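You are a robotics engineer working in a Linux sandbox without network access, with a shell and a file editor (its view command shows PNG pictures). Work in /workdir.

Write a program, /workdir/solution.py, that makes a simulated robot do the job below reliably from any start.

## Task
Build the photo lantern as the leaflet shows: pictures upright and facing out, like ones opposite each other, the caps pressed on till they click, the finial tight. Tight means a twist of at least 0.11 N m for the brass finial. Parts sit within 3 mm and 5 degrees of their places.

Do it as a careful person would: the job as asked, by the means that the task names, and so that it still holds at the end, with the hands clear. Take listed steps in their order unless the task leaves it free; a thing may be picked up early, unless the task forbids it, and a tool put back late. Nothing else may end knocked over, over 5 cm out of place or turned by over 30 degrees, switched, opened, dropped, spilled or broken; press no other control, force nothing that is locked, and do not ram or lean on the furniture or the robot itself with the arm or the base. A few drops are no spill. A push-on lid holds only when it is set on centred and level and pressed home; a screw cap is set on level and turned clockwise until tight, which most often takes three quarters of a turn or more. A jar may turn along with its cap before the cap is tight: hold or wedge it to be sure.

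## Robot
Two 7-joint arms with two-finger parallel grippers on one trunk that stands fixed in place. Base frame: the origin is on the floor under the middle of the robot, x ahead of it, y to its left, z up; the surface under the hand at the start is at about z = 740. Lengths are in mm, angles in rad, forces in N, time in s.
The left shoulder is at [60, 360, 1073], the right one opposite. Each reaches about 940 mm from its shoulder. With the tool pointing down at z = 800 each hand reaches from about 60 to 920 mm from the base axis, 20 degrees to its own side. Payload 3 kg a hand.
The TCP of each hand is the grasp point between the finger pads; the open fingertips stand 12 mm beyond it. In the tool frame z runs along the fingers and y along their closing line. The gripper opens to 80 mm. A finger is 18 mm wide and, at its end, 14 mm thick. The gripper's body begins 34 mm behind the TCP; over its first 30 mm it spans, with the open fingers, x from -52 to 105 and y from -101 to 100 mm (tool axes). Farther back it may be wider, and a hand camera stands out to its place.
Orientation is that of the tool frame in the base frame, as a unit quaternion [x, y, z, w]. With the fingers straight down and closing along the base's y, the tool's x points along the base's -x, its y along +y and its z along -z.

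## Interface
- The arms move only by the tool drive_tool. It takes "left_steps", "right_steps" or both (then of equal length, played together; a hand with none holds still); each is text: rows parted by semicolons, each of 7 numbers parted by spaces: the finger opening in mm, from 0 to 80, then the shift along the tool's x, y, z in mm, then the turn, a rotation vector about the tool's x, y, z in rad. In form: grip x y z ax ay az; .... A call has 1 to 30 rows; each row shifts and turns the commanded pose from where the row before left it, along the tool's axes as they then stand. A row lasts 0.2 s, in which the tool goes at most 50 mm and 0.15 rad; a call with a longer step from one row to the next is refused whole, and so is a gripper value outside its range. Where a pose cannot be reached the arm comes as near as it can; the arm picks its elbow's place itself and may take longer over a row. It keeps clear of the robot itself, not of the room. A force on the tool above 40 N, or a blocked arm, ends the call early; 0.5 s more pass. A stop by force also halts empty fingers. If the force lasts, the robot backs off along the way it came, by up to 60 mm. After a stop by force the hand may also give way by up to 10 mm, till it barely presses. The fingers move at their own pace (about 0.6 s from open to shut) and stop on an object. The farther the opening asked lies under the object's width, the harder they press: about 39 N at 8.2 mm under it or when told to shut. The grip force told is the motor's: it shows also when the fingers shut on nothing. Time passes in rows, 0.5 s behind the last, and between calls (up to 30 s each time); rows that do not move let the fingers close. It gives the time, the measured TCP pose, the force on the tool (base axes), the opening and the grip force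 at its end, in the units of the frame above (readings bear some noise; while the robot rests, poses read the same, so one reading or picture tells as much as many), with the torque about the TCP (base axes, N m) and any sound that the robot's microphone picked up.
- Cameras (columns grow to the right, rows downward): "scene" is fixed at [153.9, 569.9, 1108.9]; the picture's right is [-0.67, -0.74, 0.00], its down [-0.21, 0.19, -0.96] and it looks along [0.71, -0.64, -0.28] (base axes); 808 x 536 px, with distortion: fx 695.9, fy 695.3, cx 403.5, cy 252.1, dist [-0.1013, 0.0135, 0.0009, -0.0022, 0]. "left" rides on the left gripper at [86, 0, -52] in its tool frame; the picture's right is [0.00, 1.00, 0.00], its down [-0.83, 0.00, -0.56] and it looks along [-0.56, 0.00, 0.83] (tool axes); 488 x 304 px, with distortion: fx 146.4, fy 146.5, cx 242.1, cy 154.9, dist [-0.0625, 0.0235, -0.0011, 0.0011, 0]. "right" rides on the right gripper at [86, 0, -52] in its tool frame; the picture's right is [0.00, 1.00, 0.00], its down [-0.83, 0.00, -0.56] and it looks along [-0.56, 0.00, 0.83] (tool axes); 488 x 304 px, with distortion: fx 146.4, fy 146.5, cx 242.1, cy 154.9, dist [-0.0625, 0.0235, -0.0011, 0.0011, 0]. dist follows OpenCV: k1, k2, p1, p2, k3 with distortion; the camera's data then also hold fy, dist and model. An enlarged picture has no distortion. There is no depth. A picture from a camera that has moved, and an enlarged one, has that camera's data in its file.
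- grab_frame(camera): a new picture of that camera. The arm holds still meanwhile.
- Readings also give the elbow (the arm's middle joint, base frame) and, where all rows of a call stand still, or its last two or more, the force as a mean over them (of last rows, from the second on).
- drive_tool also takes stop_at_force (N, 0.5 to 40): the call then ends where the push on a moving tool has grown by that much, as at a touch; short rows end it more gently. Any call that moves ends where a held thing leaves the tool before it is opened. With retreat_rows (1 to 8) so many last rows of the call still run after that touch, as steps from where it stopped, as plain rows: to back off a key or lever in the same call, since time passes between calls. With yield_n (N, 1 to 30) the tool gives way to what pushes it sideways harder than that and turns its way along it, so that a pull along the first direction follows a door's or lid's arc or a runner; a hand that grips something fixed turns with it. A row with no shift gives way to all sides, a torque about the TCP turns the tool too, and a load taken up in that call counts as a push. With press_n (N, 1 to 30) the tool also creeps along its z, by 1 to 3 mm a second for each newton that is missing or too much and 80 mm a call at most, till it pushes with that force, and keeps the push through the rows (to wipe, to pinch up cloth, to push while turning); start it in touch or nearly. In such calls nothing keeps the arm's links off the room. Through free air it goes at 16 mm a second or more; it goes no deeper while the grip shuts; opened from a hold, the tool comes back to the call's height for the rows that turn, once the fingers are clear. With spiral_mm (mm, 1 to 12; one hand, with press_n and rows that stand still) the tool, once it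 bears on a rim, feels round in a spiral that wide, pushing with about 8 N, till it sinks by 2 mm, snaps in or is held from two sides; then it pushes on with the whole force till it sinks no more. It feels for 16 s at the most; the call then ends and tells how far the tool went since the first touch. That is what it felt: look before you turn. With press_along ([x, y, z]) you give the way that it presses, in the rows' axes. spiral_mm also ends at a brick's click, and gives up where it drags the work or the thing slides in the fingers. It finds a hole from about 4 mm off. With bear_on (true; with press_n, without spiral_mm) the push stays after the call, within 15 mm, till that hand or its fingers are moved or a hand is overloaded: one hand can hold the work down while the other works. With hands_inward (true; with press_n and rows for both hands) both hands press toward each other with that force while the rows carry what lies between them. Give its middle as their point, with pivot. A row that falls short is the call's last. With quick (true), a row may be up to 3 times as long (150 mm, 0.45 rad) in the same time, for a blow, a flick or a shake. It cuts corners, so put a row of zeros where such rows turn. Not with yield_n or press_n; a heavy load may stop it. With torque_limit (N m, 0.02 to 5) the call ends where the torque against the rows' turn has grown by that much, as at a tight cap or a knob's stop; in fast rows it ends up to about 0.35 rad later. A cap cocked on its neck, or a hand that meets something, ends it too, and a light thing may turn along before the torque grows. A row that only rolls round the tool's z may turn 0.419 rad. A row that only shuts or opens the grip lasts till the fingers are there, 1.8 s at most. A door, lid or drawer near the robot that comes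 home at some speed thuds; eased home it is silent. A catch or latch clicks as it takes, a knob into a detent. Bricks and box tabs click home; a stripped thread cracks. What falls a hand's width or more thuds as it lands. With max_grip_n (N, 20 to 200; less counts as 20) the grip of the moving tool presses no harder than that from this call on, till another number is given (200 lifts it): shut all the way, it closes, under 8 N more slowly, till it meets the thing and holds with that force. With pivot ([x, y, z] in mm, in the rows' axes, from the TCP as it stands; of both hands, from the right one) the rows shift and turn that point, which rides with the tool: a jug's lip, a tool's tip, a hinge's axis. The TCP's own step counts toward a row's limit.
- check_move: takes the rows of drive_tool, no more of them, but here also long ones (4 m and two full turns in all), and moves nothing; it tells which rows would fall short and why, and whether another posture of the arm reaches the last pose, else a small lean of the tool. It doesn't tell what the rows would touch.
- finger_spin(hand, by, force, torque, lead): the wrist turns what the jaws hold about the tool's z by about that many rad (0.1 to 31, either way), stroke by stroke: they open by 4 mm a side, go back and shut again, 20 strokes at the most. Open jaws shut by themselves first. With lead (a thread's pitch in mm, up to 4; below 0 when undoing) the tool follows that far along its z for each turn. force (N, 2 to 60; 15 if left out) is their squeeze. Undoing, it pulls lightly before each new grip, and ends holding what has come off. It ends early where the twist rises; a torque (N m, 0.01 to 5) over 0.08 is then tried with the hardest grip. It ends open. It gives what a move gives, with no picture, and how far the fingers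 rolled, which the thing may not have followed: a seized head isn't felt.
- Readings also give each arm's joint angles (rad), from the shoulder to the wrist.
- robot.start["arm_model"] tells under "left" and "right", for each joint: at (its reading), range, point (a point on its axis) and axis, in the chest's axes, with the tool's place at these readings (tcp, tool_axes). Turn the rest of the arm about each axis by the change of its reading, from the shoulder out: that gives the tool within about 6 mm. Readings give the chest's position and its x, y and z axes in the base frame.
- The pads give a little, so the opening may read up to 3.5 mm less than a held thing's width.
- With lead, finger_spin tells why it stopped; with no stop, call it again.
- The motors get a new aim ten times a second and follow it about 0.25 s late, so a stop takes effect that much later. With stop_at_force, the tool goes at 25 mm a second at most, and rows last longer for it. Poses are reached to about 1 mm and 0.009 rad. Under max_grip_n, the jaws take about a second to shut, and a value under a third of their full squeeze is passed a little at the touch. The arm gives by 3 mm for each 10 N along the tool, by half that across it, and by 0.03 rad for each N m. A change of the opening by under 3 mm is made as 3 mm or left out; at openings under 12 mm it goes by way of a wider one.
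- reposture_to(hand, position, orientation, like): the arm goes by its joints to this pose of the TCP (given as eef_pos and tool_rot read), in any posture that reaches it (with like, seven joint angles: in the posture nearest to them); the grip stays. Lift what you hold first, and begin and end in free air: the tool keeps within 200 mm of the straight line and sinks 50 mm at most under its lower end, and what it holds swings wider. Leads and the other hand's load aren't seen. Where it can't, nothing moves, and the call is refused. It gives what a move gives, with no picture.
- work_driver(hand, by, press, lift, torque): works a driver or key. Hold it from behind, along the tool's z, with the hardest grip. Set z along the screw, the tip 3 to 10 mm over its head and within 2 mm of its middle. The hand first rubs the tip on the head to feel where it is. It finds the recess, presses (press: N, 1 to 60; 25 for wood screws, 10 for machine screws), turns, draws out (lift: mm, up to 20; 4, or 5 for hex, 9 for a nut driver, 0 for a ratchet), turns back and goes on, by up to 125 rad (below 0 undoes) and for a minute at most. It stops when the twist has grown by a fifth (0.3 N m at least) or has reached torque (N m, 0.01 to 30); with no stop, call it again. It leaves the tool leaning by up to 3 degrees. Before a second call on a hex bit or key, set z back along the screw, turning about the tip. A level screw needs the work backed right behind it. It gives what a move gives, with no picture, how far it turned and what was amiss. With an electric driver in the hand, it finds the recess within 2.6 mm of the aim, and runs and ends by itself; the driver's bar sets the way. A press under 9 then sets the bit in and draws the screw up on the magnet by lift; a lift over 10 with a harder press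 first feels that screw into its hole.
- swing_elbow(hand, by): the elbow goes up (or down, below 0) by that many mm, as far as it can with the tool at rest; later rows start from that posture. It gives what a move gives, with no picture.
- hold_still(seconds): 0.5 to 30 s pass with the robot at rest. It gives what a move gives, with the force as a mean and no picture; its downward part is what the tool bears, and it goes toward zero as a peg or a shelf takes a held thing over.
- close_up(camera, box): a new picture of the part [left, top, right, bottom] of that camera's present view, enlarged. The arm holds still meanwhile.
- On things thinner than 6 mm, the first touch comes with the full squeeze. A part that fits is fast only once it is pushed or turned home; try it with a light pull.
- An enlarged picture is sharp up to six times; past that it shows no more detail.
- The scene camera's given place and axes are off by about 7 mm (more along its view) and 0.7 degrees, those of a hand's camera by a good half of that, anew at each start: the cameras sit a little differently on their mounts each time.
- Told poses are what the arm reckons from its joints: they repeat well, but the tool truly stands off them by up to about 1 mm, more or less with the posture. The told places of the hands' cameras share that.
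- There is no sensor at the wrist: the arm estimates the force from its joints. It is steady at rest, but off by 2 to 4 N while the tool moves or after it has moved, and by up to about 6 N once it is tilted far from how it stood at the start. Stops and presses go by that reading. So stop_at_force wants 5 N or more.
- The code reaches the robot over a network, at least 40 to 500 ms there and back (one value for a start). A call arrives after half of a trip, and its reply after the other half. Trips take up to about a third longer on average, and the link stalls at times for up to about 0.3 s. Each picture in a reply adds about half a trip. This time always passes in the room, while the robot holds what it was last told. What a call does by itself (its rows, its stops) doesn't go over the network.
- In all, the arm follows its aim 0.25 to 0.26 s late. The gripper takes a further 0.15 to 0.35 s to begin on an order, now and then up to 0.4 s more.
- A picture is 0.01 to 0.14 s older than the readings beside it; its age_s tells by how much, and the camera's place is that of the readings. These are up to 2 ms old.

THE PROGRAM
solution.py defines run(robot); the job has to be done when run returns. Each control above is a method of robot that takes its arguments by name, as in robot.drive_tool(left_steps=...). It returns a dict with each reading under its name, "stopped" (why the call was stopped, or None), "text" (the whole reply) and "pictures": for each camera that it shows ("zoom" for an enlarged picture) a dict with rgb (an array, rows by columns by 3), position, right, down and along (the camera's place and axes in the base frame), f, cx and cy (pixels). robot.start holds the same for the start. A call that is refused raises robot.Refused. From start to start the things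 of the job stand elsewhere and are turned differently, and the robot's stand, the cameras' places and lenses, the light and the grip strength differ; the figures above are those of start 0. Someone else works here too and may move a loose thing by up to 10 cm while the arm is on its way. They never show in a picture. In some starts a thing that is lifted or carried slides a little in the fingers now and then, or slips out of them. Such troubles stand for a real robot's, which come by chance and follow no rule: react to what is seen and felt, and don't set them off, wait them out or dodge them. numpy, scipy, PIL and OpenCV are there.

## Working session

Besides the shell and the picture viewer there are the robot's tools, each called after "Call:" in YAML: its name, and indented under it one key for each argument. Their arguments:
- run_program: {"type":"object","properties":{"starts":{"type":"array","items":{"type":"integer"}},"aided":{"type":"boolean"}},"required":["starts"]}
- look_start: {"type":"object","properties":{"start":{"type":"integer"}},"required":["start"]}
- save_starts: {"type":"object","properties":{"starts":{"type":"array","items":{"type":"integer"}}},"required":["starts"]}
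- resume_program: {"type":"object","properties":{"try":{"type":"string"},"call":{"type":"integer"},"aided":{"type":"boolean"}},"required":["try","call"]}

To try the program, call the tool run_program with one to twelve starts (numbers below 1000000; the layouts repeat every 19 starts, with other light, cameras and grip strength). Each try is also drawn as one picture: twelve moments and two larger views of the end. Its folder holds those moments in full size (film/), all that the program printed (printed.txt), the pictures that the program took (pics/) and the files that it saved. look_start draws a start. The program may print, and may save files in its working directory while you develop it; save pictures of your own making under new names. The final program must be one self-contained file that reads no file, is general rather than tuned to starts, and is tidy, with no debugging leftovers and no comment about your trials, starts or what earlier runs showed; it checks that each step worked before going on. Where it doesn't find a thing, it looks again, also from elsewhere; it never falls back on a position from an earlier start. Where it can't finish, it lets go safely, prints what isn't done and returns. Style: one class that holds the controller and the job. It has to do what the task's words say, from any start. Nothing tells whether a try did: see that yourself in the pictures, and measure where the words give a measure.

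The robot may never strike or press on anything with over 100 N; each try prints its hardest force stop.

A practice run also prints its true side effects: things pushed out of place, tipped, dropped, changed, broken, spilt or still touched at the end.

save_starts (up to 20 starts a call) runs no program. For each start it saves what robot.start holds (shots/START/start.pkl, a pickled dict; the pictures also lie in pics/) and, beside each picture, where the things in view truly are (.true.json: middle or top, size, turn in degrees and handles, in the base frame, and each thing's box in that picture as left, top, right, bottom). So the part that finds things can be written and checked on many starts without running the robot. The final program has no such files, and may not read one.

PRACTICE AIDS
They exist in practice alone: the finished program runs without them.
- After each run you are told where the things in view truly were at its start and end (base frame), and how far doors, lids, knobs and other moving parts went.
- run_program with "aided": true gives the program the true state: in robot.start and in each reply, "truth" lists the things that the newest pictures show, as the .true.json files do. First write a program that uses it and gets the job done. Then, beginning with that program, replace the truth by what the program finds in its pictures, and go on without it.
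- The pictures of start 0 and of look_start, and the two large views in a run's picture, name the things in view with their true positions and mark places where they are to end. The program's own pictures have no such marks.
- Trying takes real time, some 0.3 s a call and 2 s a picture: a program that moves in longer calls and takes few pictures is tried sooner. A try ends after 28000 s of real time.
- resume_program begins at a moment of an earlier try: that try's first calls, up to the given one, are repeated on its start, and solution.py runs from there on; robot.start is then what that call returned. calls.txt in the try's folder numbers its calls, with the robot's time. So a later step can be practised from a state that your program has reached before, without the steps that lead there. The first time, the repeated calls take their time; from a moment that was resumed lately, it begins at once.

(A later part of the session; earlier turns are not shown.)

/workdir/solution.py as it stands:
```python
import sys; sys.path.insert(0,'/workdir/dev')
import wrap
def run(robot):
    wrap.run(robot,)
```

```bash
cd /workdir/dev && sed -n 860,1270p p5_job.py
```

```text
        thing, before = plan.thing, plan.thing.T @ plan.take
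        views.append(self.snap_thing(plan.hand.name, thing, reach + 4))
        T, support = self.locate(thing, views, reach, 0.015 * reach, slack=0.7, blind=None)
        if support is None:
            return before
        if support < 0.6:
            near = self.locate(thing, views, 2, 0.03, slack=0.7)
            T, support = near if near[1] > support - 0.1 * has_fallen(thing) else (T, support)
        if support < (0.3 if has_fallen(thing) else 0.5):
            thing.doubtful = True
            raise Setback(f"the {thing.kind} is not where it was")
        if thing.kind in PANES and not plan.edgewise:
            top = place(T, (0, 0, KIT[thing.kind].height))
            T = upright(*top[:2], T[2, 3], yaw_of(T))
        self.shift_thing(thing, T)
        return T @ plan.take

    def reach_for(self, plan):
        """Put the open fingers round a thing, looking at it on the way."""
        hand, thing = plan.hand, plan.thing
        self.park(self.other(hand))
        self.handled, hand.grip = thing, plan.opening
        goal, views = thing.T @ plan.take, []
        if thing.kind in PANES and not plan.edgewise:
            self.travel(hand, pose(-80 * thing.T[:3, 0]) @ goal)
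            goal = self.follow(plan, views, 8)
        self.travel(hand, goal)
        goal = self.follow(plan, views, 4 if views else 8)
        over = place(thing.T, SKINS[thing.kind])[:, 2].max() - goal[2, 3] + 22
        stopped = self.go(hand, [raised(goal, max(over, 12))], 30, stop_at_force=15)
        if not stopped:
            goal = self.follow(plan, views, 4)
            stopped = self.straddle(plan, goal) if plan.edgewise else self.go(hand, [goal], 12, stop_at_force=9)
        if stopped or gap(self.tool(hand), goal)[0] > 4 and not plan.edgewise:
            raise Setback(f"the hand does not get down to the {thing.kind}")

    def straddle(self, plan, goal):
        """A pane is nearly as wide as the open fingers: one goes down and nudges it along while the other follows.

        Tells whether they were stopped short.
        """
        hand, T, across = plan.hand, plan.thing.T, goal[:3, 1]
        for nudge in self.free_shifts([plan.thing], 5, math.atan2(across[1], across[0]) / DEG + np.array([0, 180])):
            across = -np.sign(nudge @ across) * across
        normal = -np.sign(T[:3, 0] @ goal[:3, 2]) * T[:3, 0]
        hinge = goal[:3, 3] + 40 * across - normal * (normal @ (goal - T)[:3, 3])
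        stages = ((3, -6, 0.06), (3, 1.7, 0.06), (-1.2, 1.7, 0.06), (-3.2, 1.7, 0), (-3.6, 6, 0))
        path = [pose(hinge + aside * across - depth * normal, roll * np.cross(normal, across)) @ pose(-hinge) @ goal
                for aside, depth, roll in stages]
        for leg, step, force in ((path[:1], 12, 9), (path[1:4], 1.0, 13), (path[4:], 1.2, 7)):
            if self.go(hand, leg, step, stop_at_force=force):
                break
        depth = normal @ (goal - self.tool(hand))[:3, 3]
        plan.hold = pose(depth * normal @ goal[:3, :3]) @ inv(plan.grip)
        return depth < 0.6 or gap(self.tool(hand), goal)[1] > 0.035

    def grasp(self, plan):
        """Close the fingers on a thing; a grip that fails is shunned in later plans."""
        self.failed.append(plan.thing.T @ plan.take)
        self.reach_for(plan)
        self.set_grip(plan.hand, 0, GENTLE if plan.edgewise else KIT[plan.thing.kind].squeeze)
        if not self.grips(plan):
            plan.thing.doubtful = True
            raise Setback(f"the fingers missed the {plan.thing.kind}")
        self.failed.pop()

    def take(self, plan):
        hand = plan.hand
        self.grasp(plan)
        hand.load, hand.hold, hand.plan = plan.thing, plan.hold, plan
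        if self.go(hand, [raised(hand.aim, 20)], 5):
            raise Setback(f"the {plan.thing.kind} does not come up")

    def let_go(self, plan):
        hand = plan.hand
        hand.load = None
        self.set_grip(hand, KIT[plan.thing.kind].width + 10 if plan.host is self.base else plan.opening)
        self.go(hand, [raised(hand.aim, 30)], 15)

    # ------------------------------------------------------------ drawing near what is out of reach

    def footprint(self, things):
        points = np.vstack([place(thing.T, SKINS[thing.kind]) for thing in things])
        return points[points[:, 2] < max(self.table + 30, points[:, 2].min() + 5)]

    def free_moves(self, movers, moves, ignored=()):
        """Of some (shift, turn), those that keep things on the table and no nearer than 6 mm or now to others."""
        own, pivot = self.footprint(movers), (*middle_of(movers[0])[:2], 0)
        bottom = min(place(mover.T, SKINS[mover.kind])[:, 2].min() for mover in movers)
        paths = [(move, np.array([place(slid(pivot, *move, s), own)[:, :2] for s in np.linspace(0, 1, 11)]))
                 for move in moves if np.percentile(own[:, 0], 20) + move[0][0] > TABLE_EDGE + 10 or move[0][0] > -1]
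        for other in self.lying_about() + self.underlays:
            if all(other is not thing for thing in (*movers, *ignored)):
                points = self.footprint([other])
                for some in (points, points[points[:, 2] > bottom + 4]):
                    tree = KDTree(some[:, :2])
                    touches = [np.isfinite(tree.query(path, distance_upper_bound=6)[0]).sum(axis=1) for _, path in paths]
                    paths = [path for path, touch in zip(paths, touches) if touch.max() <= 1.15 * touch[0]]
        return [move for move, _ in paths]

    def free_shifts(self, movers, distance, headings, ignored=()):
        moves = [(distance * np.array([math.cos(a * DEG), math.sin(a * DEG), 0]), 0) for a in headings]
        return [shift for shift, _ in self.free_moves(movers, moves, ignored)]

    def lantern(self):
        """The base and what is built on it, beginning with what it is best pulled by."""
        return sorted([self.base] + self.built(), key=lambda thing: (*HANDLES, thing.kind).index(thing.kind))

    def drag(self, movers, shift):
        """Pull things along the bench by the first of them that a hand can take; the base by its foremost rod."""
        rod = [(*max(CORNERS, key=lambda at: self.base.T[:3, :2] @ at @ shift), 0)]
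        plans = (self.plan([thing], [thing.T], rod if thing is self.base else None)[0][0] for thing in movers
                 if thing.kind in HANDLES and (thing.fast or thing.seat is None))
        plan = next((plan for plan in plans if plan.cost < math.inf), None)
        if not plan:
            raise Setback("no grip reaches what is to be pulled")
        self.grasp(plan)
        self.go(plan.hand, [pose(shift + 3 * unit(shift)) @ plan.hand.aim], 4, stop_at_force=25)
        self.let_go(plan)
        for mover in movers:
            mover.T = pose(shift) @ mover.T
        self.take_stock()

    def draw_in(self, kind, effort):
        """Pull a kind's holder or else the base a little nearer, if that eases the reach; tells whether it did."""
        groups = {}
        shoulder = self.nearest_hand(middle_of(self.standing(kind)[0])).shoulder
        for holder, kinds in HOLDERS.items():
            if kind in kinds and holder not in self.drawn:
                held = self.standing(*kinds)
                hardest = max(held, key=lambda thing: math.dist(thing.T[:3, 3], shoulder))
                groups[holder] = sorted(held, key=lambda thing: gap(thing.T, hardest.T)[0] or math.inf)
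                groups[holder] += self.all_of(holder)
        if effort > OUT_OF_REACH - 1:
            groups["base"] = self.lantern()
        best = (effort - 4, None, None)
        for distance in (22, 40, 70, 105):
            for name, movers in groups.items():
                if distance <= 40 or name == "base" and best[0] > OUT_OF_REACH - 9:
                    for shift in self.free_shifts(movers, distance, range(120, 241, 30)):
                        with supposing(movers, [pose(shift) @ mover.T for mover in movers]):
                            cost = self.allot(kind)[0] + 0.1 * distance + 3 * (name == "base")
                        best = min(best, (cost, name, shift), key=first)
        _, name, shift = best
        if name:
            self.drag(groups[name], shift)
            self.drawn.add(name)
        return bool(name)

    # ------------------------------------------------------------ setting up what has fallen over

    def room_round(self, spots, thing):
        """How much room a thing would have round it at these places; low neighbours matter less."""
        room = np.full(len(spots), 120.0)
        for other in self.things + self.underlays:
            if other is not thing:
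                points = place(other.T, SKINS[other.kind])
                away = KDTree(points[:, :2]).query(spots)[0]
                spare = np.maximum(away - np.linalg.norm(np.ptp(SKINS[thing.kind], axis=0)) / 2, 0)
                room = np.minimum(room, away + 2 * spare * (points[:, 2].max() < self.table + 40))
        return room

    def free_spots(self, hand, thing):
        """Four places on the table, handy for this arm, with most room round them."""
        spots = np.array([(x, y * hand.side) for x in range(620, 741, 20) for y in range(-140, 361, 20)], float)
        room = self.room_round(spots, thing)
        merit = room - 0.08 * np.linalg.norm(spots - (660, 220 * hand.side), axis=1)
        merit[room < max(45, np.linalg.norm(np.ptp(SKINS[thing.kind], axis=0)) / 2)] = -np.inf
        best = []
        while len(best) < 4 and merit.max() > -np.inf:
            best.append(spots[merit.argmax()])
            merit[np.linalg.norm(spots - best[-1], axis=1) < 60] = -np.inf
        return best

    @staticmethod
    def over_floor(at, floor, yaw, tilt):
        """The tool at a place, or as much over it as the fingers need; yaw and tilt in degrees."""
        return tool_pose((*at[:2], max(at[2], floor + finger_depth(tilt) + 1.5)), yaw * DEG, tilt * DEG)

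    def ways_to_set_up(self, thing):
        """Ways to take a fallen thing and to tilt the tool afterwards, as (cost, tool pose, opening, later tilts).

        Taken across its axis, it is turned toward upright: so far that it drops on its foot, or else onto its side.
        """
        kit, points, tilts = KIT[thing.kind], SKINS[thing.kind], range(-60, 61, 5)
        ends = [thing.T] + [thing.T @ pose(2 * MIDDLES[thing.kind], (math.pi, 0, 0))] * (thing.kind in TWO_ENDED)
        for T, skew, tilt in itertools.product(ends, range(0, 360, 15), tilts):
            lean, yaw = lean_of(T) / DEG, heading_of(T) / DEG + skew
            if has_fallen(thing) and (skew % 180 == 0 or lean > 170):
                left = {last: abs(lean + (last - tilt) * (1 if skew == 180 else -1)) for last in tilts}
                later = {last: left[last] / 4 if left[last] <= kit.topple else 25 + abs(left[last] - 90) / 2
                         for last in tilts}
                take = self.over_floor(place(T, (0, 0, kit.waist)), self.floor_under(thing), yaw, tilt)
                for narrow in (0, 7):
                    opening = min(80.0, np.ptp(points[:, 1]) + kit.spare - narrow)
                    yield (tilt / 40) ** 2 + narrow / 2, take, opening, later

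    def ways_to_move(self, thing):
        """The like of ways_to_set_up for a thing that is hemmed in or far off: taken askew or short, and only moved."""
        kit, points, floor = KIT[thing.kind], place(thing.T, SKINS[thing.kind]), self.floor_under(thing)
        slender = thing.kind == "post" and has_fallen(thing)
        skews = [skew for skew in range(0, 360, 15) if abs(wrap(skew, 180)) <= kit.skew or not has_fallen(thing)]
        for along, lean in itertools.product((0, 19, -19, 38, -38), (0, 15, -15)) if slender else [(0, 0)]:
            at = place(thing.T, (0, 0, SKINS[thing.kind][:, 2].mean() + along))
            for skew, tilt in itertools.product(skews, range(-60, 61, 10)):
                take = self.over_floor(at, floor + abs(lean) / 2.5, heading_of(thing.T) / DEG + skew, tilt)
                take = take @ pose(turn=(lean * DEG, 0, 0))
                x, y, z = place(inv(take), points).T
                y, z = y[np.abs(x) < 10], z[np.abs(x) < 10]
                for short, spare in ((0, 12), (0, 6), (5, 6), (10, 6)) if len(y) else ():
                    reached = y[z + short < FINGER_TIP - 2]
                    if np.ptp(y) + spare <= 80 and len(reached) and np.ptp(reached) > (0.8 if lean else 0.97) * np.ptp(y):
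                        cost = (tilt / 40) ** 2 + 44 + abs(wrap(skew, 90)) / 5 + short - spare / 3 + abs(along) / 10
                        yield (cost + abs(lean) / 2, take @ pose((0, (y.min() + y.max()) / 2, -short)),
                               np.ptp(y) + spare, {tilt: 0})

    def floor_under(self, thing):
        """How low the fingers may reach beside a thing."""
        bottom = place(thing.T, SKINS[thing.kind])[:, 2].min()
        return max(bottom + (bottom > self.table + 6), self.table)

    def plan_setting_up(self, thing):
        """The best plan to take a thing to a free spot; if it is to lie there, then so that it can be stood up next."""
        @functools.cache
        def next_effort(x, y, heading):
            ways = [(0, self.over_floor((x, y, 0), self.table, heading + skew, tilt)) for skew, tilt in ((180, 30), (0, -55))]
            return min(self.easiest_of(hand, ways, KIT[thing.kind].width + 20, others, 30)[0] for hand in self.hands)

        @functools.cache
        def putting(side, height, tilt, opening, heading):
            puts = [(n + (tilt / 40) ** 2 + (0 if heading is None else next_effort(*spot, (yaw + heading) % 360)),
                     self.over_floor((*spot, self.table + height), self.table, yaw, tilt))
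                    for n, spot in enumerate(spots[side]) for yaw in range(0, 360, 30)]
            return self.easiest_of(self.hands[side < 0], puts, opening, others, 30)

        others = [other for other in self.things if other is not thing]
        spots = {hand.side: self.free_spots(hand, thing) for hand in self.hands}
        best = Record(cost=math.inf)
        ways = sorted([*self.ways_to_set_up(thing), *self.ways_to_move(thing)], key=first)
        for (cost, take, opening, later), hand in itertools.product(ways, self.hands):
            if cost + 3 >= best.cost:
                break
            cost = self.easiest_of(hand, [(cost, take)], opening, self.things, 30)[0]
            grip = inv(thing.T) @ take
            for tilt in sorted(later, key=later.get):
                if cost + later[tilt] + 1.5 < best.cost:
                    held = tool_pose((0, 0, 0), 0, tilt * DEG) @ inv(grip)
                    stands = lean_of(held) <= KIT[thing.kind].topple * DEG
                    effort, put = putting(hand.side, round(-place(held, SKINS[thing.kind])[:, 2].min()), tilt, opening,
                                          None if stands else 15 * round(heading_of(held) / DEG / 15))
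                    if cost + later[tilt] + effort < best.cost:
                        best = make_plan(cost + later[tilt] + effort, hand, thing, take, put, grip)
                        best.origin, best.opening, best.widths = put @ best.hold, opening, (5, opening - 2)
        return best

    def plan_for_pane(self, thing):
        """The best plan to take a fallen pane by its side edges and stand it in the rack.

        Where no grip allows that, it is laid on a free spot so that the next grip will.
        """
        others = [other for other in self.things if other is not thing]
        best, slots = Record(cost=math.inf), self.free_slots(thing)

        def edge_grip(face, end, height, tilt):
            on_face = pose((1.2 * face, 0, height), (0, face * math.pi / 2, 0)) @ upright(0, 0, 0, (face * end > 0) * math.pi)
            return on_face @ tool_pose((0, 0, finger_depth(tilt)), 0, tilt * DEG)

        @functools.cache
        def lying(face):
            """Handy poses on the table with this face up, and the effort to take it from there."""
            flat = spun(thing.kind, pose(-MIDDLES[thing.kind]), (0, -face * math.pi / 2, 0))
            poses = [upright(*spot, self.table + 1.2, yaw * DEG) @ flat
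                     for spot in self.free_spots(self.hands[0], thing) for yaw in range(0, 360, 15)]
            again = [self.easiest_of(self.hands[0], [(30, T @ edge_grip(face, 1, 76, -50))], 84, others, 30)[0] for T in poses]
            return [(cost, T) for cost, T in zip(again, poses) if cost < math.inf]

        shapes = itertools.product(self.hands, (1, -1), (1, -1), (76, 60, 43, 26, 10), range(-50, 26, 5))
        for hand, face, end, height, tilt in shapes:
            grip = edge_grip(face, end, height, tilt)
            cost = (tilt / 40) ** 2 + abs(height - 43) / 40
            cost, take = self.easiest_of(hand, [(cost, thing.T @ grip)], 84, others, 30)
            goals = [(max(tilt + 45, 0) + max(self.remoteness((rack.T @ slot)[:3, 3]) - 730, 0) / 8, rack.T @ slot, rack, slot)
                     for rack, slot in slots if height > 43]
            if cost + 30 < best.cost:
                goals += [(extra, T, None, None) for extra, T in lying(face)]
            for extra, T, host, seat in goals:
                if cost + extra + 1.5 < best.cost:
                    effort, put = self.easiest_of(hand, [(cost + extra, T @ grip)], 80, others, 30)
                    if effort < best.cost:
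                        best = make_plan(effort, hand, thing, take, put, grip)
                        best.host, best.seat, best.entry, best.origin = host, seat, GROOVE, thing.T if host else T
                        best.edgewise, best.opening, best.widths = True, 80.0, (74, 79.4)
        return best

    def plan_move(self, thing):
        return self.plan_for_pane(thing) if thing.kind in PANES else self.plan_setting_up(thing)

    @staticmethod
    def tips_at(at, yaw, tilt):
        """The tool with the lowest edge of its fingertips at a place; yaw and tilt in degrees."""
        return tool_pose(at, yaw * DEG, tilt * DEG) @ pose((-9 * np.sign(tilt), 0, -FINGER_TIP))

    def ways_to_push(self, thing):
        """Ways to push a thing along with the shut fingertips, to most room first: (effort, hand, tool, shift)."""
        @functools.cache
        def starts(x, y):
            """The tool poses just behind the thing for a push along (x, y), as (effort, hand, tool pose)."""
            band = points[np.abs((points - middle) @ (y, -x, 0)) < 10]
            rear = band[np.argmin(band @ (x, y, 0))]
            behind = middle[:2] + ((rear - middle) @ (x, y, 0) - 20) * np.array([x, y])
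            floors = [self.table] + [rear[2] - 4, rear[2] - 1] * int(rear[2] > self.table + 12)
            ways = []
            for floor, yaw, tilt, hand in itertools.product(floors, range(0, 360, 15), range(-50, 51, 10), self.hands):
                tool = self.tips_at((*behind, floor), yaw, tilt)
                cost = (floor - self.table) / 3 + (tilt / 40) ** 2
                ways.append((self.easiest_of(hand, [(cost, tool)], 0, self.things, 30)[0], hand, tool))
            return sorted((way for way in ways if way[0] < math.inf), key=first)

        others = [other for other in self.things if other is not thing]
        points, middle = place(thing.T, SKINS[thing.kind]), middle_of(thing)
        rolls = KIT[thing.kind].folds > 4 and has_fallen(thing)
        headings = (heading_of(thing.T) if has_fallen(thing) else yaw_of(thing.T)) / DEG + np.arange(0, 360, 22.5)
        shifts = [shift for distance in (20, 35, 55, 85, 120) for shift in self.free_shifts([thing], distance, headings)
                  if not rolls or abs(np.cross(shift, thing.T[:3, 2])[2]) < 22]
        ends = middle[:2] + np.reshape(shifts, (-1, 3))[:, :2]
        merits = self.room_round(ends, thing) - np.maximum(np.abs(ends - (660, 0)) - (0, 300), 0).sum(axis=1)
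        for shift in (shifts[k] for k in np.argsort(-merits)):
            for effort, hand, tool in starts(*unit(shift)[:2].round(3)):
                path = [pose(s * (shift + 8 * unit(shift))) @ tool for s in (0.25, 0.5, 0.75, 1)]
                if all(self.easiest_of(hand, [(0, T)], 0, others, 30)[0] < math.inf for T in path):
                    yield effort, hand, tool, shift
                    break

    def touch_down(self, thing, hand, tool, beyond):
        """Lower the shut fingertips to a pose and so far beyond it; tells whether they touched."""
        self.park(self.other(hand))
        self.handled, hand.grip = thing, 0.0
        self.failed.append(tool)
        self.travel(hand, tool)
        self.go(hand, [raised(tool, 25)], 30, stop_at_force=9)
        return self.go(hand, [raised(tool, -beyond)], 2, stop_at_force=7)

    def push(self, thing, hand, tool, shift):
        start = raised(hand.aim, 0.7) if self.touch_down(thing, hand, tool, 5) else tool
        lead = self.nearness(start, 0, [thing]) + 3
        thing.T, thing.doubtful = self.settled(thing, pose(shift)), True
        self.go(hand, [start])
        self.go(hand, [pose(shift + lead * unit(shift)) @ start], 4, stop_at_force=15)
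        self.go(hand, [pose(-3 * unit(shift)) @ hand.aim, raised(hand.aim, 30)], 10)
        self.take_stock()

    def pressing_points(self, thing):
        """Places on top of a lying thing where a push downward does not tip it."""
        points = place(thing.T, SKINS[thing.kind])
        others = self.footprint([other for other in self.lying_about() if other is not thing])
        borne = points[(points[:, 2] < self.table + 2.5) | (KDTree(others).query(points)[0] < 5), :2]
        if len(borne) < 3 or thing.kind not in ("post", *PANES) or np.ptp(points[:, 2]) > 40:
            return []
        hull, across = cv2.convexHull(borne.astype(np.float32)), (-27, 0, 27) if thing.kind in PANES else (0,)
        spots = place(thing.T, [MIDDLES[thing.kind] + (0, y, z) for y in across for z in (-34, -17, 0, 17, 34)])
        return [spot + UP * np.ptp(SKINS[thing.kind][:, 0]) / 2 for spot in spots
                if cv2.pointPolygonTest(hull, spot[:2].tolist(), True) > 1]

    def ways_to_slide(self, thing):
        """Ways to press on a lying thing with the shut fingertips and take it along: (effort, hand, tool, move)."""
        others, middle, holds = [other for other in self.things if other is not thing], middle_of(thing), []
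        for spot, yaw, tilt in itertools.product(self.pressing_points(thing), range(0, 360, 15), range(-50, 51, 10)):
            tool = raised(self.tips_at(spot, yaw, tilt), 2.5)
            for hand in self.hands:
                cost = (tilt / 40) ** 2 + math.dist(spot, middle) / 20
                holds.append((self.easiest_of(hand, [(cost, tool)], 0, self.things, 20)[0], hand, tool))
        holds = sorted((hold for hold in holds if hold[0] < math.inf), key=first)
        holds = holds[::1 + len(holds) // 40]
        moves = [(distance * np.array([math.cos(a * DEG), math.sin(a * DEG), 0]), turn * DEG)
                 for distance in (20, 40, 70, 110) for a in range(0, 360, 20) for turn in (0, 15, -15, 35, -35, 60, -60)
                 if abs(turn) <= distance]
        moves = self.free_moves([thing], moves) if holds else []
        for move in sorted(moves, key=lambda move: self.remoteness(middle + move[0]) + 10 * abs(move[1])):
            for effort, hand, tool in holds:
                path = [slid(middle, *move, s) @ tool for s in (1, 0.5, 0.75, 0.25)]
                if all(self.easiest_of(hand, [(0, T)], 0, others, 20)[0] < math.inf for T in path):
                    yield effort, hand, tool, slid(middle, *move)
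                    break

    def slide(self, thing, hand, tool, move):
        self.touch_down(thing, hand, tool, 8)
        thing.T, thing.doubtful = self.settled(thing, move), True
        self.press(hand, 8, [STILL] * 4)
        self.press(hand, 8, self.rows_to(hand, [move @ hand.aim], 2.5))
        self.go(hand, [raised(hand.aim, 30)], 10)
        self.take_stock()

    def remoteness(self, at):
        return math.dist(at[:2], self.nearest_hand(at).shoulder[:2])

    def settled(self, thing, move):
        """How a thing would lie after a move: on the bare table, once it is off what props it."""
        T = move @ thing.T
        others = self.footprint([other for other in self.lying_about() if other is not thing])
        if KDTree(others[:, :2]).query(place(T, SKINS[thing.kind])[:, :2])[0].min() < 2:
            return T
        return self.on_table(thing.kind, T)

    def on_table(self, kind, T):
        """The pose, let down on the table; a pane lies flat there."""
        if kind in PANES:
            normal = math.copysign(1, T[2, 0]) * T[:3, 0]
            T = spun(kind, T, unit(np.cross(normal, UP)) @ T[:3, :3] * math.acos(min(normal[2], 1)))
        return raised(T, self.table - place(T, SKINS[kind])[:, 2].min())

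    def ways_to_clear(self, other):
```

```bash
cd /workdir/dev && sed -n 1270,1680p p5_job.py
```

```text
    def ways_to_clear(self, other):
        """Plans that take a standing thing elsewhere, each with its goal: a pane to another slot, others to a free spot."""
        if other.kind in PANES:
            goals = [(rack.T @ slot, rack, slot) for rack, slot in self.free_slots(other)
                     if gap(rack.T @ slot, other.T)[0] > 50 and gap(rack.T @ slot, other.T)[1] < 1]
        else:
            spots = self.free_spots(self.nearest_hand(middle_of(other)), other)[:2]
            goals = [(upright(*spot, self.table, yaw_of(other.T)), None, None) for spot in spots]
        for (T, host, seat), (plan,) in zip(goals, self.plan([other], [T for T, _, _ in goals])):
            if plan.cost < math.inf:
                plan.host, plan.seat, plan.entry = host, seat, GROOVE
                plan.origin = other.T if host else plan.put @ inv(plan.take)
                yield plan, T

    def ways_to_give_way(self, thing):
        """Shifts of the lantern away from a thing, each with the small parts that have to be cleared for it."""
        movers, away = self.lantern(), self.base.T[:3, 3] - middle_of(thing)
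        small = [other for other in self.loose("cap", "finial", "roof") if other is not thing and not has_fallen(other)]
        for distance in (25, 45, 70, 100) if np.linalg.norm(away) < 230 else ():
            for shift in self.free_shifts(movers, distance, range(0, 360, 30), small):
                if shift @ unit(away) > 0.3 * distance:
                    yield shift, [other for other in small if not self.free_moves(
                        movers, [(shift, 0)], [rest for rest in self.lying_about() if rest is not other])]

    def shift_lantern(self, shift, hindrances):
        """Clear the way, then pull the lantern along."""
        underlays, self.underlays = self.underlays, self.underlays + [item("base", pose(shift) @ self.base.T)]
        plans = [plan for other in hindrances[:1] for plan, _ in self.ways_to_clear(other)]
        self.underlays = underlays
        if plans:
            self.relocate(plans[0])
        elif hindrances:
            raise Setback(f"the {hindrances[0].kind} is in the lantern's way")
        else:
            self.drag(self.lantern(), shift)

    @staticmethod
    def distance(thing, other):
        """How far a thing's middle is from another thing, seen from above."""
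        return np.linalg.norm(place(other.T, SKINS[other.kind])[:, :2] - middle_of(thing)[:2], axis=1).min()

    def prospect(self, thing, movers, poses):
        """The effort to take a thing once some things have other poses; if no grip will do, how bad its place is."""
        with supposing(movers, poses):
            middle = middle_of(thing)
            crowding = sum(max(130 - self.distance(thing, other), 0) * np.ptp(SKINS[other.kind][:, 2]) / 500
                           for other in self.loose("base", *STEPS) if other is not thing)
            trouble = (middle[2] - self.table) / 2 + max(self.remoteness(middle) - 770, 0) / 2 + crowding
            return min(self.plan_move(thing).cost, 90 + trouble)

    def remedies_for(self, thing):
        """What may be done for a thing that no grip reaches, as (cost, method, arguments)."""
        for effort, hand, tool, shift in itertools.islice(self.ways_to_push(thing), 12):
            cost = self.prospect(thing, [thing], [self.settled(thing, pose(shift))]) + np.linalg.norm(shift) / 8
            yield cost + effort, self.push, (thing, hand, tool, shift)
        for effort, hand, tool, move in itertools.islice(self.ways_to_slide(thing), 30):
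            cost = self.prospect(thing, [thing], [self.settled(thing, move)]) + gap(tool, move @ tool)[0] / 12
            yield cost + effort, self.slide, (thing, hand, tool, move)
        for other in self.loose(*STEPS):
            if other is not thing and not has_fallen(other) and self.distance(thing, other) < 110:
                for plan, T in self.ways_to_clear(other):
                    yield self.prospect(thing, [other], [T]) + plan.cost / 2 + 8, self.relocate, (plan,)
        lantern = self.lantern()
        for shift, hindrances in self.ways_to_give_way(thing):
            cost = self.prospect(thing, lantern, [pose(shift) @ mover.T for mover in lantern]) + np.linalg.norm(shift) / 8
            yield cost + 12 + 5 * len(hindrances), self.shift_lantern, (shift, hindrances)

    def make_room(self, thing):
        """Shift a thing that no grip reaches, or take away what hems it in: so that a grip does, or more nearly."""
        options = list(self.remedies_for(thing))
        if not options:
            raise Setback(f"no grip reaches the {thing.kind}")
        _, remedy, arguments = min(options, key=lambda option: option[0] + 3 * self.remedies.count(option[1]))
        self.remedies.append(remedy)
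        remedy(*arguments)

    def relocate(self, plan):
        """Take a thing to a slot of the rack or a place on the table, and look at it anew."""
        self.take(plan)
        if plan.host:
            self.insert(plan)
            plan.thing.doubtful = True
            self.let_go(plan)
        else:
            self.failed.append(plan.put)
            self.set_down(plan)
        self.seek(plan.thing.kind)

    def set_up(self, thing):
        """Take a thing that has fallen or is hemmed in one move toward standing free."""
        plan = self.plan_move(thing)
        if plan.cost < math.inf:
            return self.relocate(plan)
        self.make_room(thing)
        self.seek(thing.kind)

    def set_down(self, plan):
        """Set the load down at the plan's origin, by touch."""
        hand = plan.hand
        goal = plan.origin @ plan.take @ inv(plan.grip) @ inv(hand.hold)
        self.travel(hand, goal)
        self.go(hand, [raised(goal, 14)], 20)
        self.go(hand, [raised(goal, -1.5)], 2, stop_at_force=7)
        plan.thing.doubtful = True
        self.let_go(plan)

    # ------------------------------------------------------------ seating a part

    def measure(self, plan, reach, enough):
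        """Measure a part and the lantern together; gives how well the pictures bear the part out.

        The part is sought where it should be and, unless the support for that is enough, more widely.
        """
        hand, thing, base = plan.hand, plan.thing, plan.host.T
        if hand.load:
            frame, spans = self.tool(hand), {0: (12, 0.6), 2: (14, 0.7), 4: (0.2, 0.012)}
            tight, wide = np.array([0.7, 0.3, 0.7, 0.004, 0.006, 0.004]), np.array([6, 0.5, 8, 0.01, 0.1, 0.01])
            thing.T = frame @ plan.hold
        else:
            frame, spans = thing.T, {2: (12, 0.7)}
            tight, wide = np.array([0.7, 0.7, 0.7, 0.004, 0.004, 0.01]), np.array([1, 1, 8, 0.03, 0.03, 0.02])
        views = [self.snap_thing(hand.name, thing, 6), self.snap_thing(hand.name, plan.host, 5)]
        mouth = raised(base @ plan.seat, plan.entry)
        if hand.load and thing.T[2, 3] > mouth[2, 3]:
            foot = SKINS[thing.kind][SKINS[thing.kind][:, 2] < 12]
            views.append(self.snap(hand.name, [place(T, foot) for T in (mouth, thing.T)], 8))
        onlookers = ["scene"] * self.scene_helps + [self.other(hand).name] * (thing.kind in PANES or not self.scene_helps)
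        views += [self.snap_thing(camera, seen, 8) for camera in onlookers for seen in (thing, plan.host)]
        hosts = [plan.host] + [other for other in self.all_of("frame", "roof") if other.fast]
        spreads = dict(base=np.array([reach, reach, 0.6, 0.001, 0.001, 0.004 * reach]), part=tight)
        spreads.update({camera: np.array([1.5, 1.5, 1.5, 0.001, 0.001, 0.002]) for camera in onlookers})
        spreads.update({host.kind: np.array([0.5, 0.5, 0.4, 0.002, 0.002, 0.01]) for host in hosts[1:]})
        values = {name: np.zeros(6) for name in spreads}
        of_part, of_base = [], []
        for view in views:
            drift = [(view.camera, base, 1)] if view.camera in onlookers else []
            of_part.append(self.sight(view, thing, [("part", frame, 1)] + drift))
            for host in hosts:
                own = [] if host is plan.host else [(host.kind, host.T, 1)]
                of_base.append(self.sight(view, host, own + [("base", base, 1)] + drift))
        near = [s for s in of_base if s.view.camera == hand.name]
        if reach > 3:
            vote(near, values, "base", {0: (reach, 0.6), 1: (reach, 0.6), 5: (0.008 * reach, 0.01)}, 2 * reach)
        refine(of_base, values, spreads, (2.5, 1.6))
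        refine(of_part + of_base, values, spreads, (2, 1.4, 1, 0.7))
        self.judge(of_part + of_base, values)
        if max(support_of(near), support_of(of_base)) < (0.3 if reach > 3 else 0.18):
            if support_of(near, blind=None) is not None:
                raise Setback(f"the {plan.host.kind} is not where it was")
            values["base"], spreads["base"] = np.zeros(6), np.zeros(6)
        support, slid = support_of(of_part, blind=0.5), None
        if support < enough:
            trial = dict(values, part=np.zeros(6))
            vote(of_part, trial, "part", spans, 28)
            refine(of_part + of_base, trial, dict(spreads, part=wide), (2, 1.4, 1, 0.7))
            self.judge(of_part + of_base, trial)
            if support_of(of_part) > max(support + 0.06, 0.6) and sum(s.count for s in of_part) > 60:
                values, support, slid = trial, support_of(of_part), True
        for host, s in zip(hosts, near):
            self.shift_thing(host, moved(s, values))
        thing.T = moved(of_part[0], values)
        if hand.load:
            hand.hold = inv(frame) @ thing.T
            plan.hold = hand.hold if slid else plan.hold
        return support

    def seated(self, plan, T):
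        """The pose of a part in its seat that lies nearest in turn to T."""
        seat = plan.host.T @ plan.seat
        for host in self.built():
            if (plan.thing.kind, host.kind) in (("roof", "frame"), ("finial", "roof")):
                seat = host.T @ inv(host.seat) @ plan.seat
        folds, turn = KIT[plan.thing.kind].folds, yaw_of(inv(seat) @ T)
        return seat @ pose(turn=(0, 0, turn - wrap(turn, 2 * math.pi / folds) * (folds <= 4)))

    def seat_goal(self, plan):
        """The tool pose that has the load in its seat."""
        return self.seated(plan, plan.put @ plan.hand.hold) @ inv(plan.hand.hold)

    def off_seat(self, plan, T):
        """How far a part at T is beside its seat, over it, and turned from it."""
        seat = self.seated(plan, T)
        away = T[:3, 3] - seat[:3, 3]
        return math.hypot(*away[:2]), float(away[2]), gap(T, seat)[1]

    def line_up(self, plan):
        """Bring the load just over its seat, till the cameras show it in line."""
        hand, thing = plan.hand, plan.thing
        self.travel(hand, raised(self.seat_goal(plan), plan.entry + 6))
        if self.measure(plan, 7, 0.95) < 0.35:
            raise Setback(f"the {thing.kind} is not in the fingers as it should be")
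        beside, over, angle = self.off_seat(plan, thing.T)
        if beside > 2 or angle > 0.03 or over > plan.entry + 35:
            self.go(hand, [raised(self.seat_goal(plan), plan.entry + 24)], 25)
        for height in (6, 5, 4, 4):
            if self.go(hand, [raised(self.seat_goal(plan), plan.entry + height)], 20, stop_at_force=9):
                raise Setback(f"the {thing.kind} met something over its seat")
            self.drive(hand, [STILL])
            self.measure(plan, 3, 0.8)
            beside, _, angle = self.off_seat(plan, hand.aim @ hand.hold)
            if beside < 0.45 and angle < 0.008:
                break

    def lower(self, plan, feel):
        """Let the load down into its seat, with feel also feeling round for it; tells whether it is there."""
        hand, thing, kit = plan.hand, plan.thing, KIT[plan.thing.kind]
        goal = self.seat_goal(plan)
        legs = [(plan.entry + 3, 5)] + [(plan.entry - 6, 1.5), (7, 5)] * (plan.entry > 30) + [(-1.5, 1.5)]
        for force in (7, 10):
            for height, step in legs:
                if hand.aim[2, 3] > goal[2, 3] + height - 2 and self.go(hand, [raised(goal, height)], step,
                                                                        stop_at_force=force):
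                    break
            if self.off_seat(plan, thing.T)[1] < kit.rest:
                break
            if feel and force == 7 and self.off_seat(plan, thing.T)[1] > plan.entry - 8:
                self.press(hand, 9, [STILL] * 5, spiral_mm=2.5)
                goal = pose((*(hand.aim - goal)[:2, 3], 0)) @ goal
        felt = self.off_seat(plan, thing.T)[1]
        if felt > kit.rest + 8:
            return False
        self.drive(hand, [STILL])
        self.measure(plan, 2, 0.5 if felt < kit.rest else 0.95)
        beside, over, _ = self.off_seat(plan, thing.T)
        return beside < 3 and over < kit.rest + 1

    def insert(self, plan):
        for attempt in range(5 if plan.edgewise else 3):
            self.line_up(plan)
            self.heard = ""
            if self.lower(plan, feel=attempt > 0 and not plan.edgewise):
                return
        raise Setback(f"the {plan.thing.kind} does not go in")

    def leave_in_seat(self, plan):
        """Take a part to be in its seat till a look tells otherwise."""
        thing = plan.thing
        thing.T = self.seated(plan, plan.put @ plan.hand.hold)
        thing.seat = plan.seat @ pose(turn=(0, 0, yaw_of(inv(self.base.T @ plan.seat) @ thing.T)))

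    def confirm(self, plan, reach, proof):
        """How far over its seat a part shows that the hand has left; infinite if askew, None if it isn't there."""
        thing = plan.thing
        thing.T = self.seated(plan, thing.T)
        if self.measure(plan, reach, 0.5) < proof:
            return None
        beside, over, _ = self.off_seat(plan, thing.T)
        if beside > 3 or lean_of(thing.T) > 5 * DEG:
            return math.inf
        if thing.kind not in ("frame", "roof"):
            thing.T = raised(self.seated(plan, thing.T), over)
        return over

    # ------------------------------------------------------------ making fast

    def click_on(self, plan):
        """Press a cap home with the shut fingertips; tells whether it was heard to click."""
        hand, thing = plan.hand, plan.thing
        if "snap" not in self.heard:
            self.set_grip(hand, 0)
            top = pose(place(thing.T, (0, 0, CAP_TOP)))
            top[:3, :3] = hand.aim[:3, :3]
            top = top @ pose((0, 0, -FINGER_TIP))
            self.go(hand, [raised(top, 6)])
            self.go(hand, [raised(top, -5)], 1.5, stop_at_force=7)
            self.press(hand, 29, [STILL] * 10)
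            if "snap" not in self.heard:
                self.go(hand, [raised(hand.aim, -14)], 0.7, stop_at_force=36 - self.read(hand, "wrist_force")[2])
            self.go(hand, [raised(top, 25)], 15)
        return "snap" in self.heard

    def screw_on(self, hand):
        """Spin the finial down till the twist rises, and once more to be sure; tells whether it is tight."""
        tight = False
        for _ in range(8):
            reply = self.call("finger_spin", hand=hand.name, by=4 if tight else 20, lead=1.0, force=18, torque=0.18)
            self.forget_aim(hand)
            was_tight, tight = tight, "torque asked for" in str(reply["stopped"])
            if was_tight and tight:
                return True
        return False

    # ------------------------------------------------------------ the steps

    def put_in(self, plan):
        self.insert(plan)
        plan.hand.load = None
        self.leave_in_seat(plan)
        self.finish(plan)

    def finish(self, plan):
        """With the fingers round a seated part: make it fast, leave it and check it."""
        hand, thing = plan.hand, plan.thing
        tight = thing.kind != "finial" or self.screw_on(hand)
        self.let_go(plan)
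        over = self.confirm(plan, 2, 0.3)
        if over is None or over > 3:
            raise Setback(f"the {thing.kind} does not sit in its seat")
        thing.fast = self.click_on(plan) if thing.kind == "cap" else tight
        if not thing.fast:
            raise Setback(f"the {thing.kind} is not fast")

    def revisit(self, thing):
        """Look again at a part that was left in or near its seat, and do what it still needs.

        A pane is put in anew, as the empty grooves look much like its edges.
        """
        plan = self.handle(thing, thing.T)
        plan.host, plan.seat, self.heard = self.base, thing.seat, ""
        self.park(self.other(plan.hand))
        plan.hand.grip = 60.0
        self.travel(plan.hand, thing.T @ plan.take)
        over = self.confirm(plan, 5, 0.3 if thing.kind == "light" else 0.42)
        if over is None:
            thing.seat, thing.doubtful = None, True
            raise Setback(f"the {thing.kind} is not in the lantern")
        if over > max(KIT[thing.kind].rest, 3) or thing.kind in PANES:
            thing.seat, thing.doubtful = None, True
            self.take(plan)
            self.put_in(plan)
        elif thing.kind in ("cap", "finial"):
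            self.reach_for(plan)
            self.finish(plan)
        else:
            thing.fast = True

    def advance(self, kind):
        """Get one more part of a kind built in, going on from wherever it was left."""
        for hand in self.hands:
            if hand.load:
                return self.carry_on(hand.plan)
        for thing in self.all_of(kind):
            if thing.seat is not None and not thing.fast:
                return self.revisit(thing)
        for sought in PANES if kind in PANES else [kind]:
            self.seek(sought)
        if kind == "frame" and self.standing("finial") and self.allot("finial")[0] >= OUT_OF_REACH:
            self.draw_in("finial", OUT_OF_REACH)
        for _ in range(8):
            plan = self.choose(kind)
            if plan:
                self.remedies = []
                self.take(plan)
                return self.put_in(plan)
            if not self.loose(kind):
                break
            self.set_up(max(self.loose(kind), key=has_fallen))
        raise Setback(f"no {kind} stands ready to be taken")

    def carry_on(self, plan):
        """Seat a part that is still in the hand, or set it down if the grip no longer suits."""
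        hand, thing = plan.hand, plan.thing
        self.park(self.other(hand))
        put = None
        if plan.host is self.base:
            _, put = self.easiest(hand, thing, self.base.T @ plan.seat, inv(hand.hold), KIT[thing.kind].entry + 10)
        if put is None:
            self.set_down(plan)
            raise Setback(f"the {thing.kind} had to be set down")
        plan.put = put
        self.put_in(plan)

    def back_off(self):
        """Take both hands straight up out of whatever went wrong."""
        for hand in self.hands:
            self.forget_aim(hand)
            if not hand.load and self.read(hand, "grip_force") > 5:
                self.set_grip(hand, self.read(hand, "width") + 8)
            top = self.lifted(hand, hand.aim)
            if gap(hand.aim, top)[0] > 1:
                self.go(hand, [raised(hand.aim, min(20, gap(hand.aim, top)[0]))], 5)
                self.go(hand, [top], 20)

    def lacking(self, kind):
        return KIT[kind].count - sum(thing.fast for thing in self.all_of(kind))

    def build(self):
        """Step by step through the leaflet; after a setback look at the bench anew and go on."""
        ready, setbacks = False, []
        while any(map(self.lacking, STEPS)) and len(setbacks) < 12 and max(map(setbacks.count, setbacks), default=0) < 5:
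            try:
                if not ready:
                    self.back_off()
                    self.get_ready()
                self.advance(next(kind for kind in STEPS if self.lacking(kind)))
                ready, setbacks = True, []
            except Setback as setback:
                self.report(f"Setback: {setback}.")
                ready, setbacks = False, setbacks + [str(setback)]
        self.leave()

    def leave(self):
        """Let go safely, take the hands clear and tell what is not done."""
        with contextlib.suppress(Setback):
            self.back_off()
        for hand in self.hands:
            with contextlib.suppress(Setback):
                if hand.load:
                    self.set_down(hand.plan)
                self.park(hand)
        left = [f"{self.lacking(kind)} {kind}" for kind in STEPS if self.lacking(kind)]
        self.report("Not built in: " + ", ".join(left) + "." if left else "The lantern is built.")

    def report(self, text):
        print(text)


def run(robot):
    LanternBuilder(robot).build()
```

```bash
cd /workdir/dev && cat sum.sh around.sh build.py && ./sum.sh 050_start171 75
```

```text
#!/bin/bash
# sum.sh RUN [N]
for d in /workdir/runs/$1*; do echo "--- $(basename $d)"; grep -E "^(DROP|MADE OUT|SETUP|REPORT|WAY|END|Traceback|GIVEUP)" $d/log.txt | sed -E 's/([0-9]{3})\.[0-9]* /\1 /g; s/\.[0-9]* *\]/]/g; s/ +/ /g; s/REPORT Setback: //; s/MADE OUT/SAW/; s/ str [0-9]+ bend [0-9]+//g; s/ face \[[^]]*\]//; s/ \([0-9]+s\)//; s/ [0-9]+s$//; s/\| call /#/; s/call /#/' | cut -c1-170 | head -${2:-40}; done
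#!/bin/bash
# around.sh RUN PATTERN BEFORE AFTER [COUNT]
grep -v "    aim" $(ls -d /workdir/runs/$1* | head -1)/log.txt | grep -v "base?" | sed -E "s/\{'stops so far[^}]*\}//; s/ Mz[-0-9.]+//; s/the force on the tool changed by as much.*/TOUCH/; s/ +/ /g" | grep -m ${5:-1} -B$3 -A$4 -E "$2" | cut -c1-${W:-200}
import sys
src=''.join(open(f'/workdir/dev/{f}.py').read() for f in('p1_geo','p2_shapes','p3_fit','p4_find','p5_job'))
open('/workdir/dev/job.py','w').write(src)
if len(sys.argv)>1 and sys.argv[1]=='final':open('/workdir/solution.py','w').write(src)
else:open('/workdir/solution.py','w').write("import sys; sys.path.insert(0,'/workdir/dev')\nimport wrap\ndef run(robot):\n    wrap.run(robot,%s)\n"%', '.join(sys.argv[1:]))
--- 050_start171
DROP post 6 of 10
the post has slipped out. #183
SAW post at [960 -38. 749] #236 post [957 -35.4 749] lean 90 head -63 sup 0.77 fit48
SETUP none post
SETUP options shift_lantern:14 202/202/202
SETUP lantern [-12.5 21.65 0] []
WAY post [-12.5 21.65 0]
SAW post at [957 -35.4 749] #406 post [956 -35.51 749] lean 90 head -63 sup 0.76 fit74
SETUP none post
SETUP options shift_lantern:13 202/202/207
SETUP lantern [ 0. 25. 0] []
WAY post [ 0. 25. 0]
SAW post at [956 -35.51 749] #449 post [957 -35.15 749] lean 90 head -63 sup 0.77 fit77
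SETUP none post
SETUP options
no grip reaches the post. #449
SAW post at [957 -35.15 749] #478 post [957 -35.21 749] lean 90 head 117 sup 0.78 fit78
SETUP none post
SETUP options
no grip reaches the post. #478
SAW post at [957 -35.21 749] #507 post [957 -35.2 749] lean 90 head 117 sup 0.78 fit79
SETUP none post
SETUP options
no grip reaches the post. #507
SAW post at [957 -35.2 749] #536 post [956 -35.35 749] lean 90 head -63 sup 0.77 fit80
SETUP none post
SETUP options
no grip reaches the post. #536
SAW post at [956 -35.35 749] #565 post [957 -35.47 749] lean 90 head 117 sup 0.75 fit81
SETUP none post
SETUP options
no grip reaches the post. #565
GIVEUP post
REPORT Not built in: 2 dog, 2 hills. #568
END real 719 cpu 109
```

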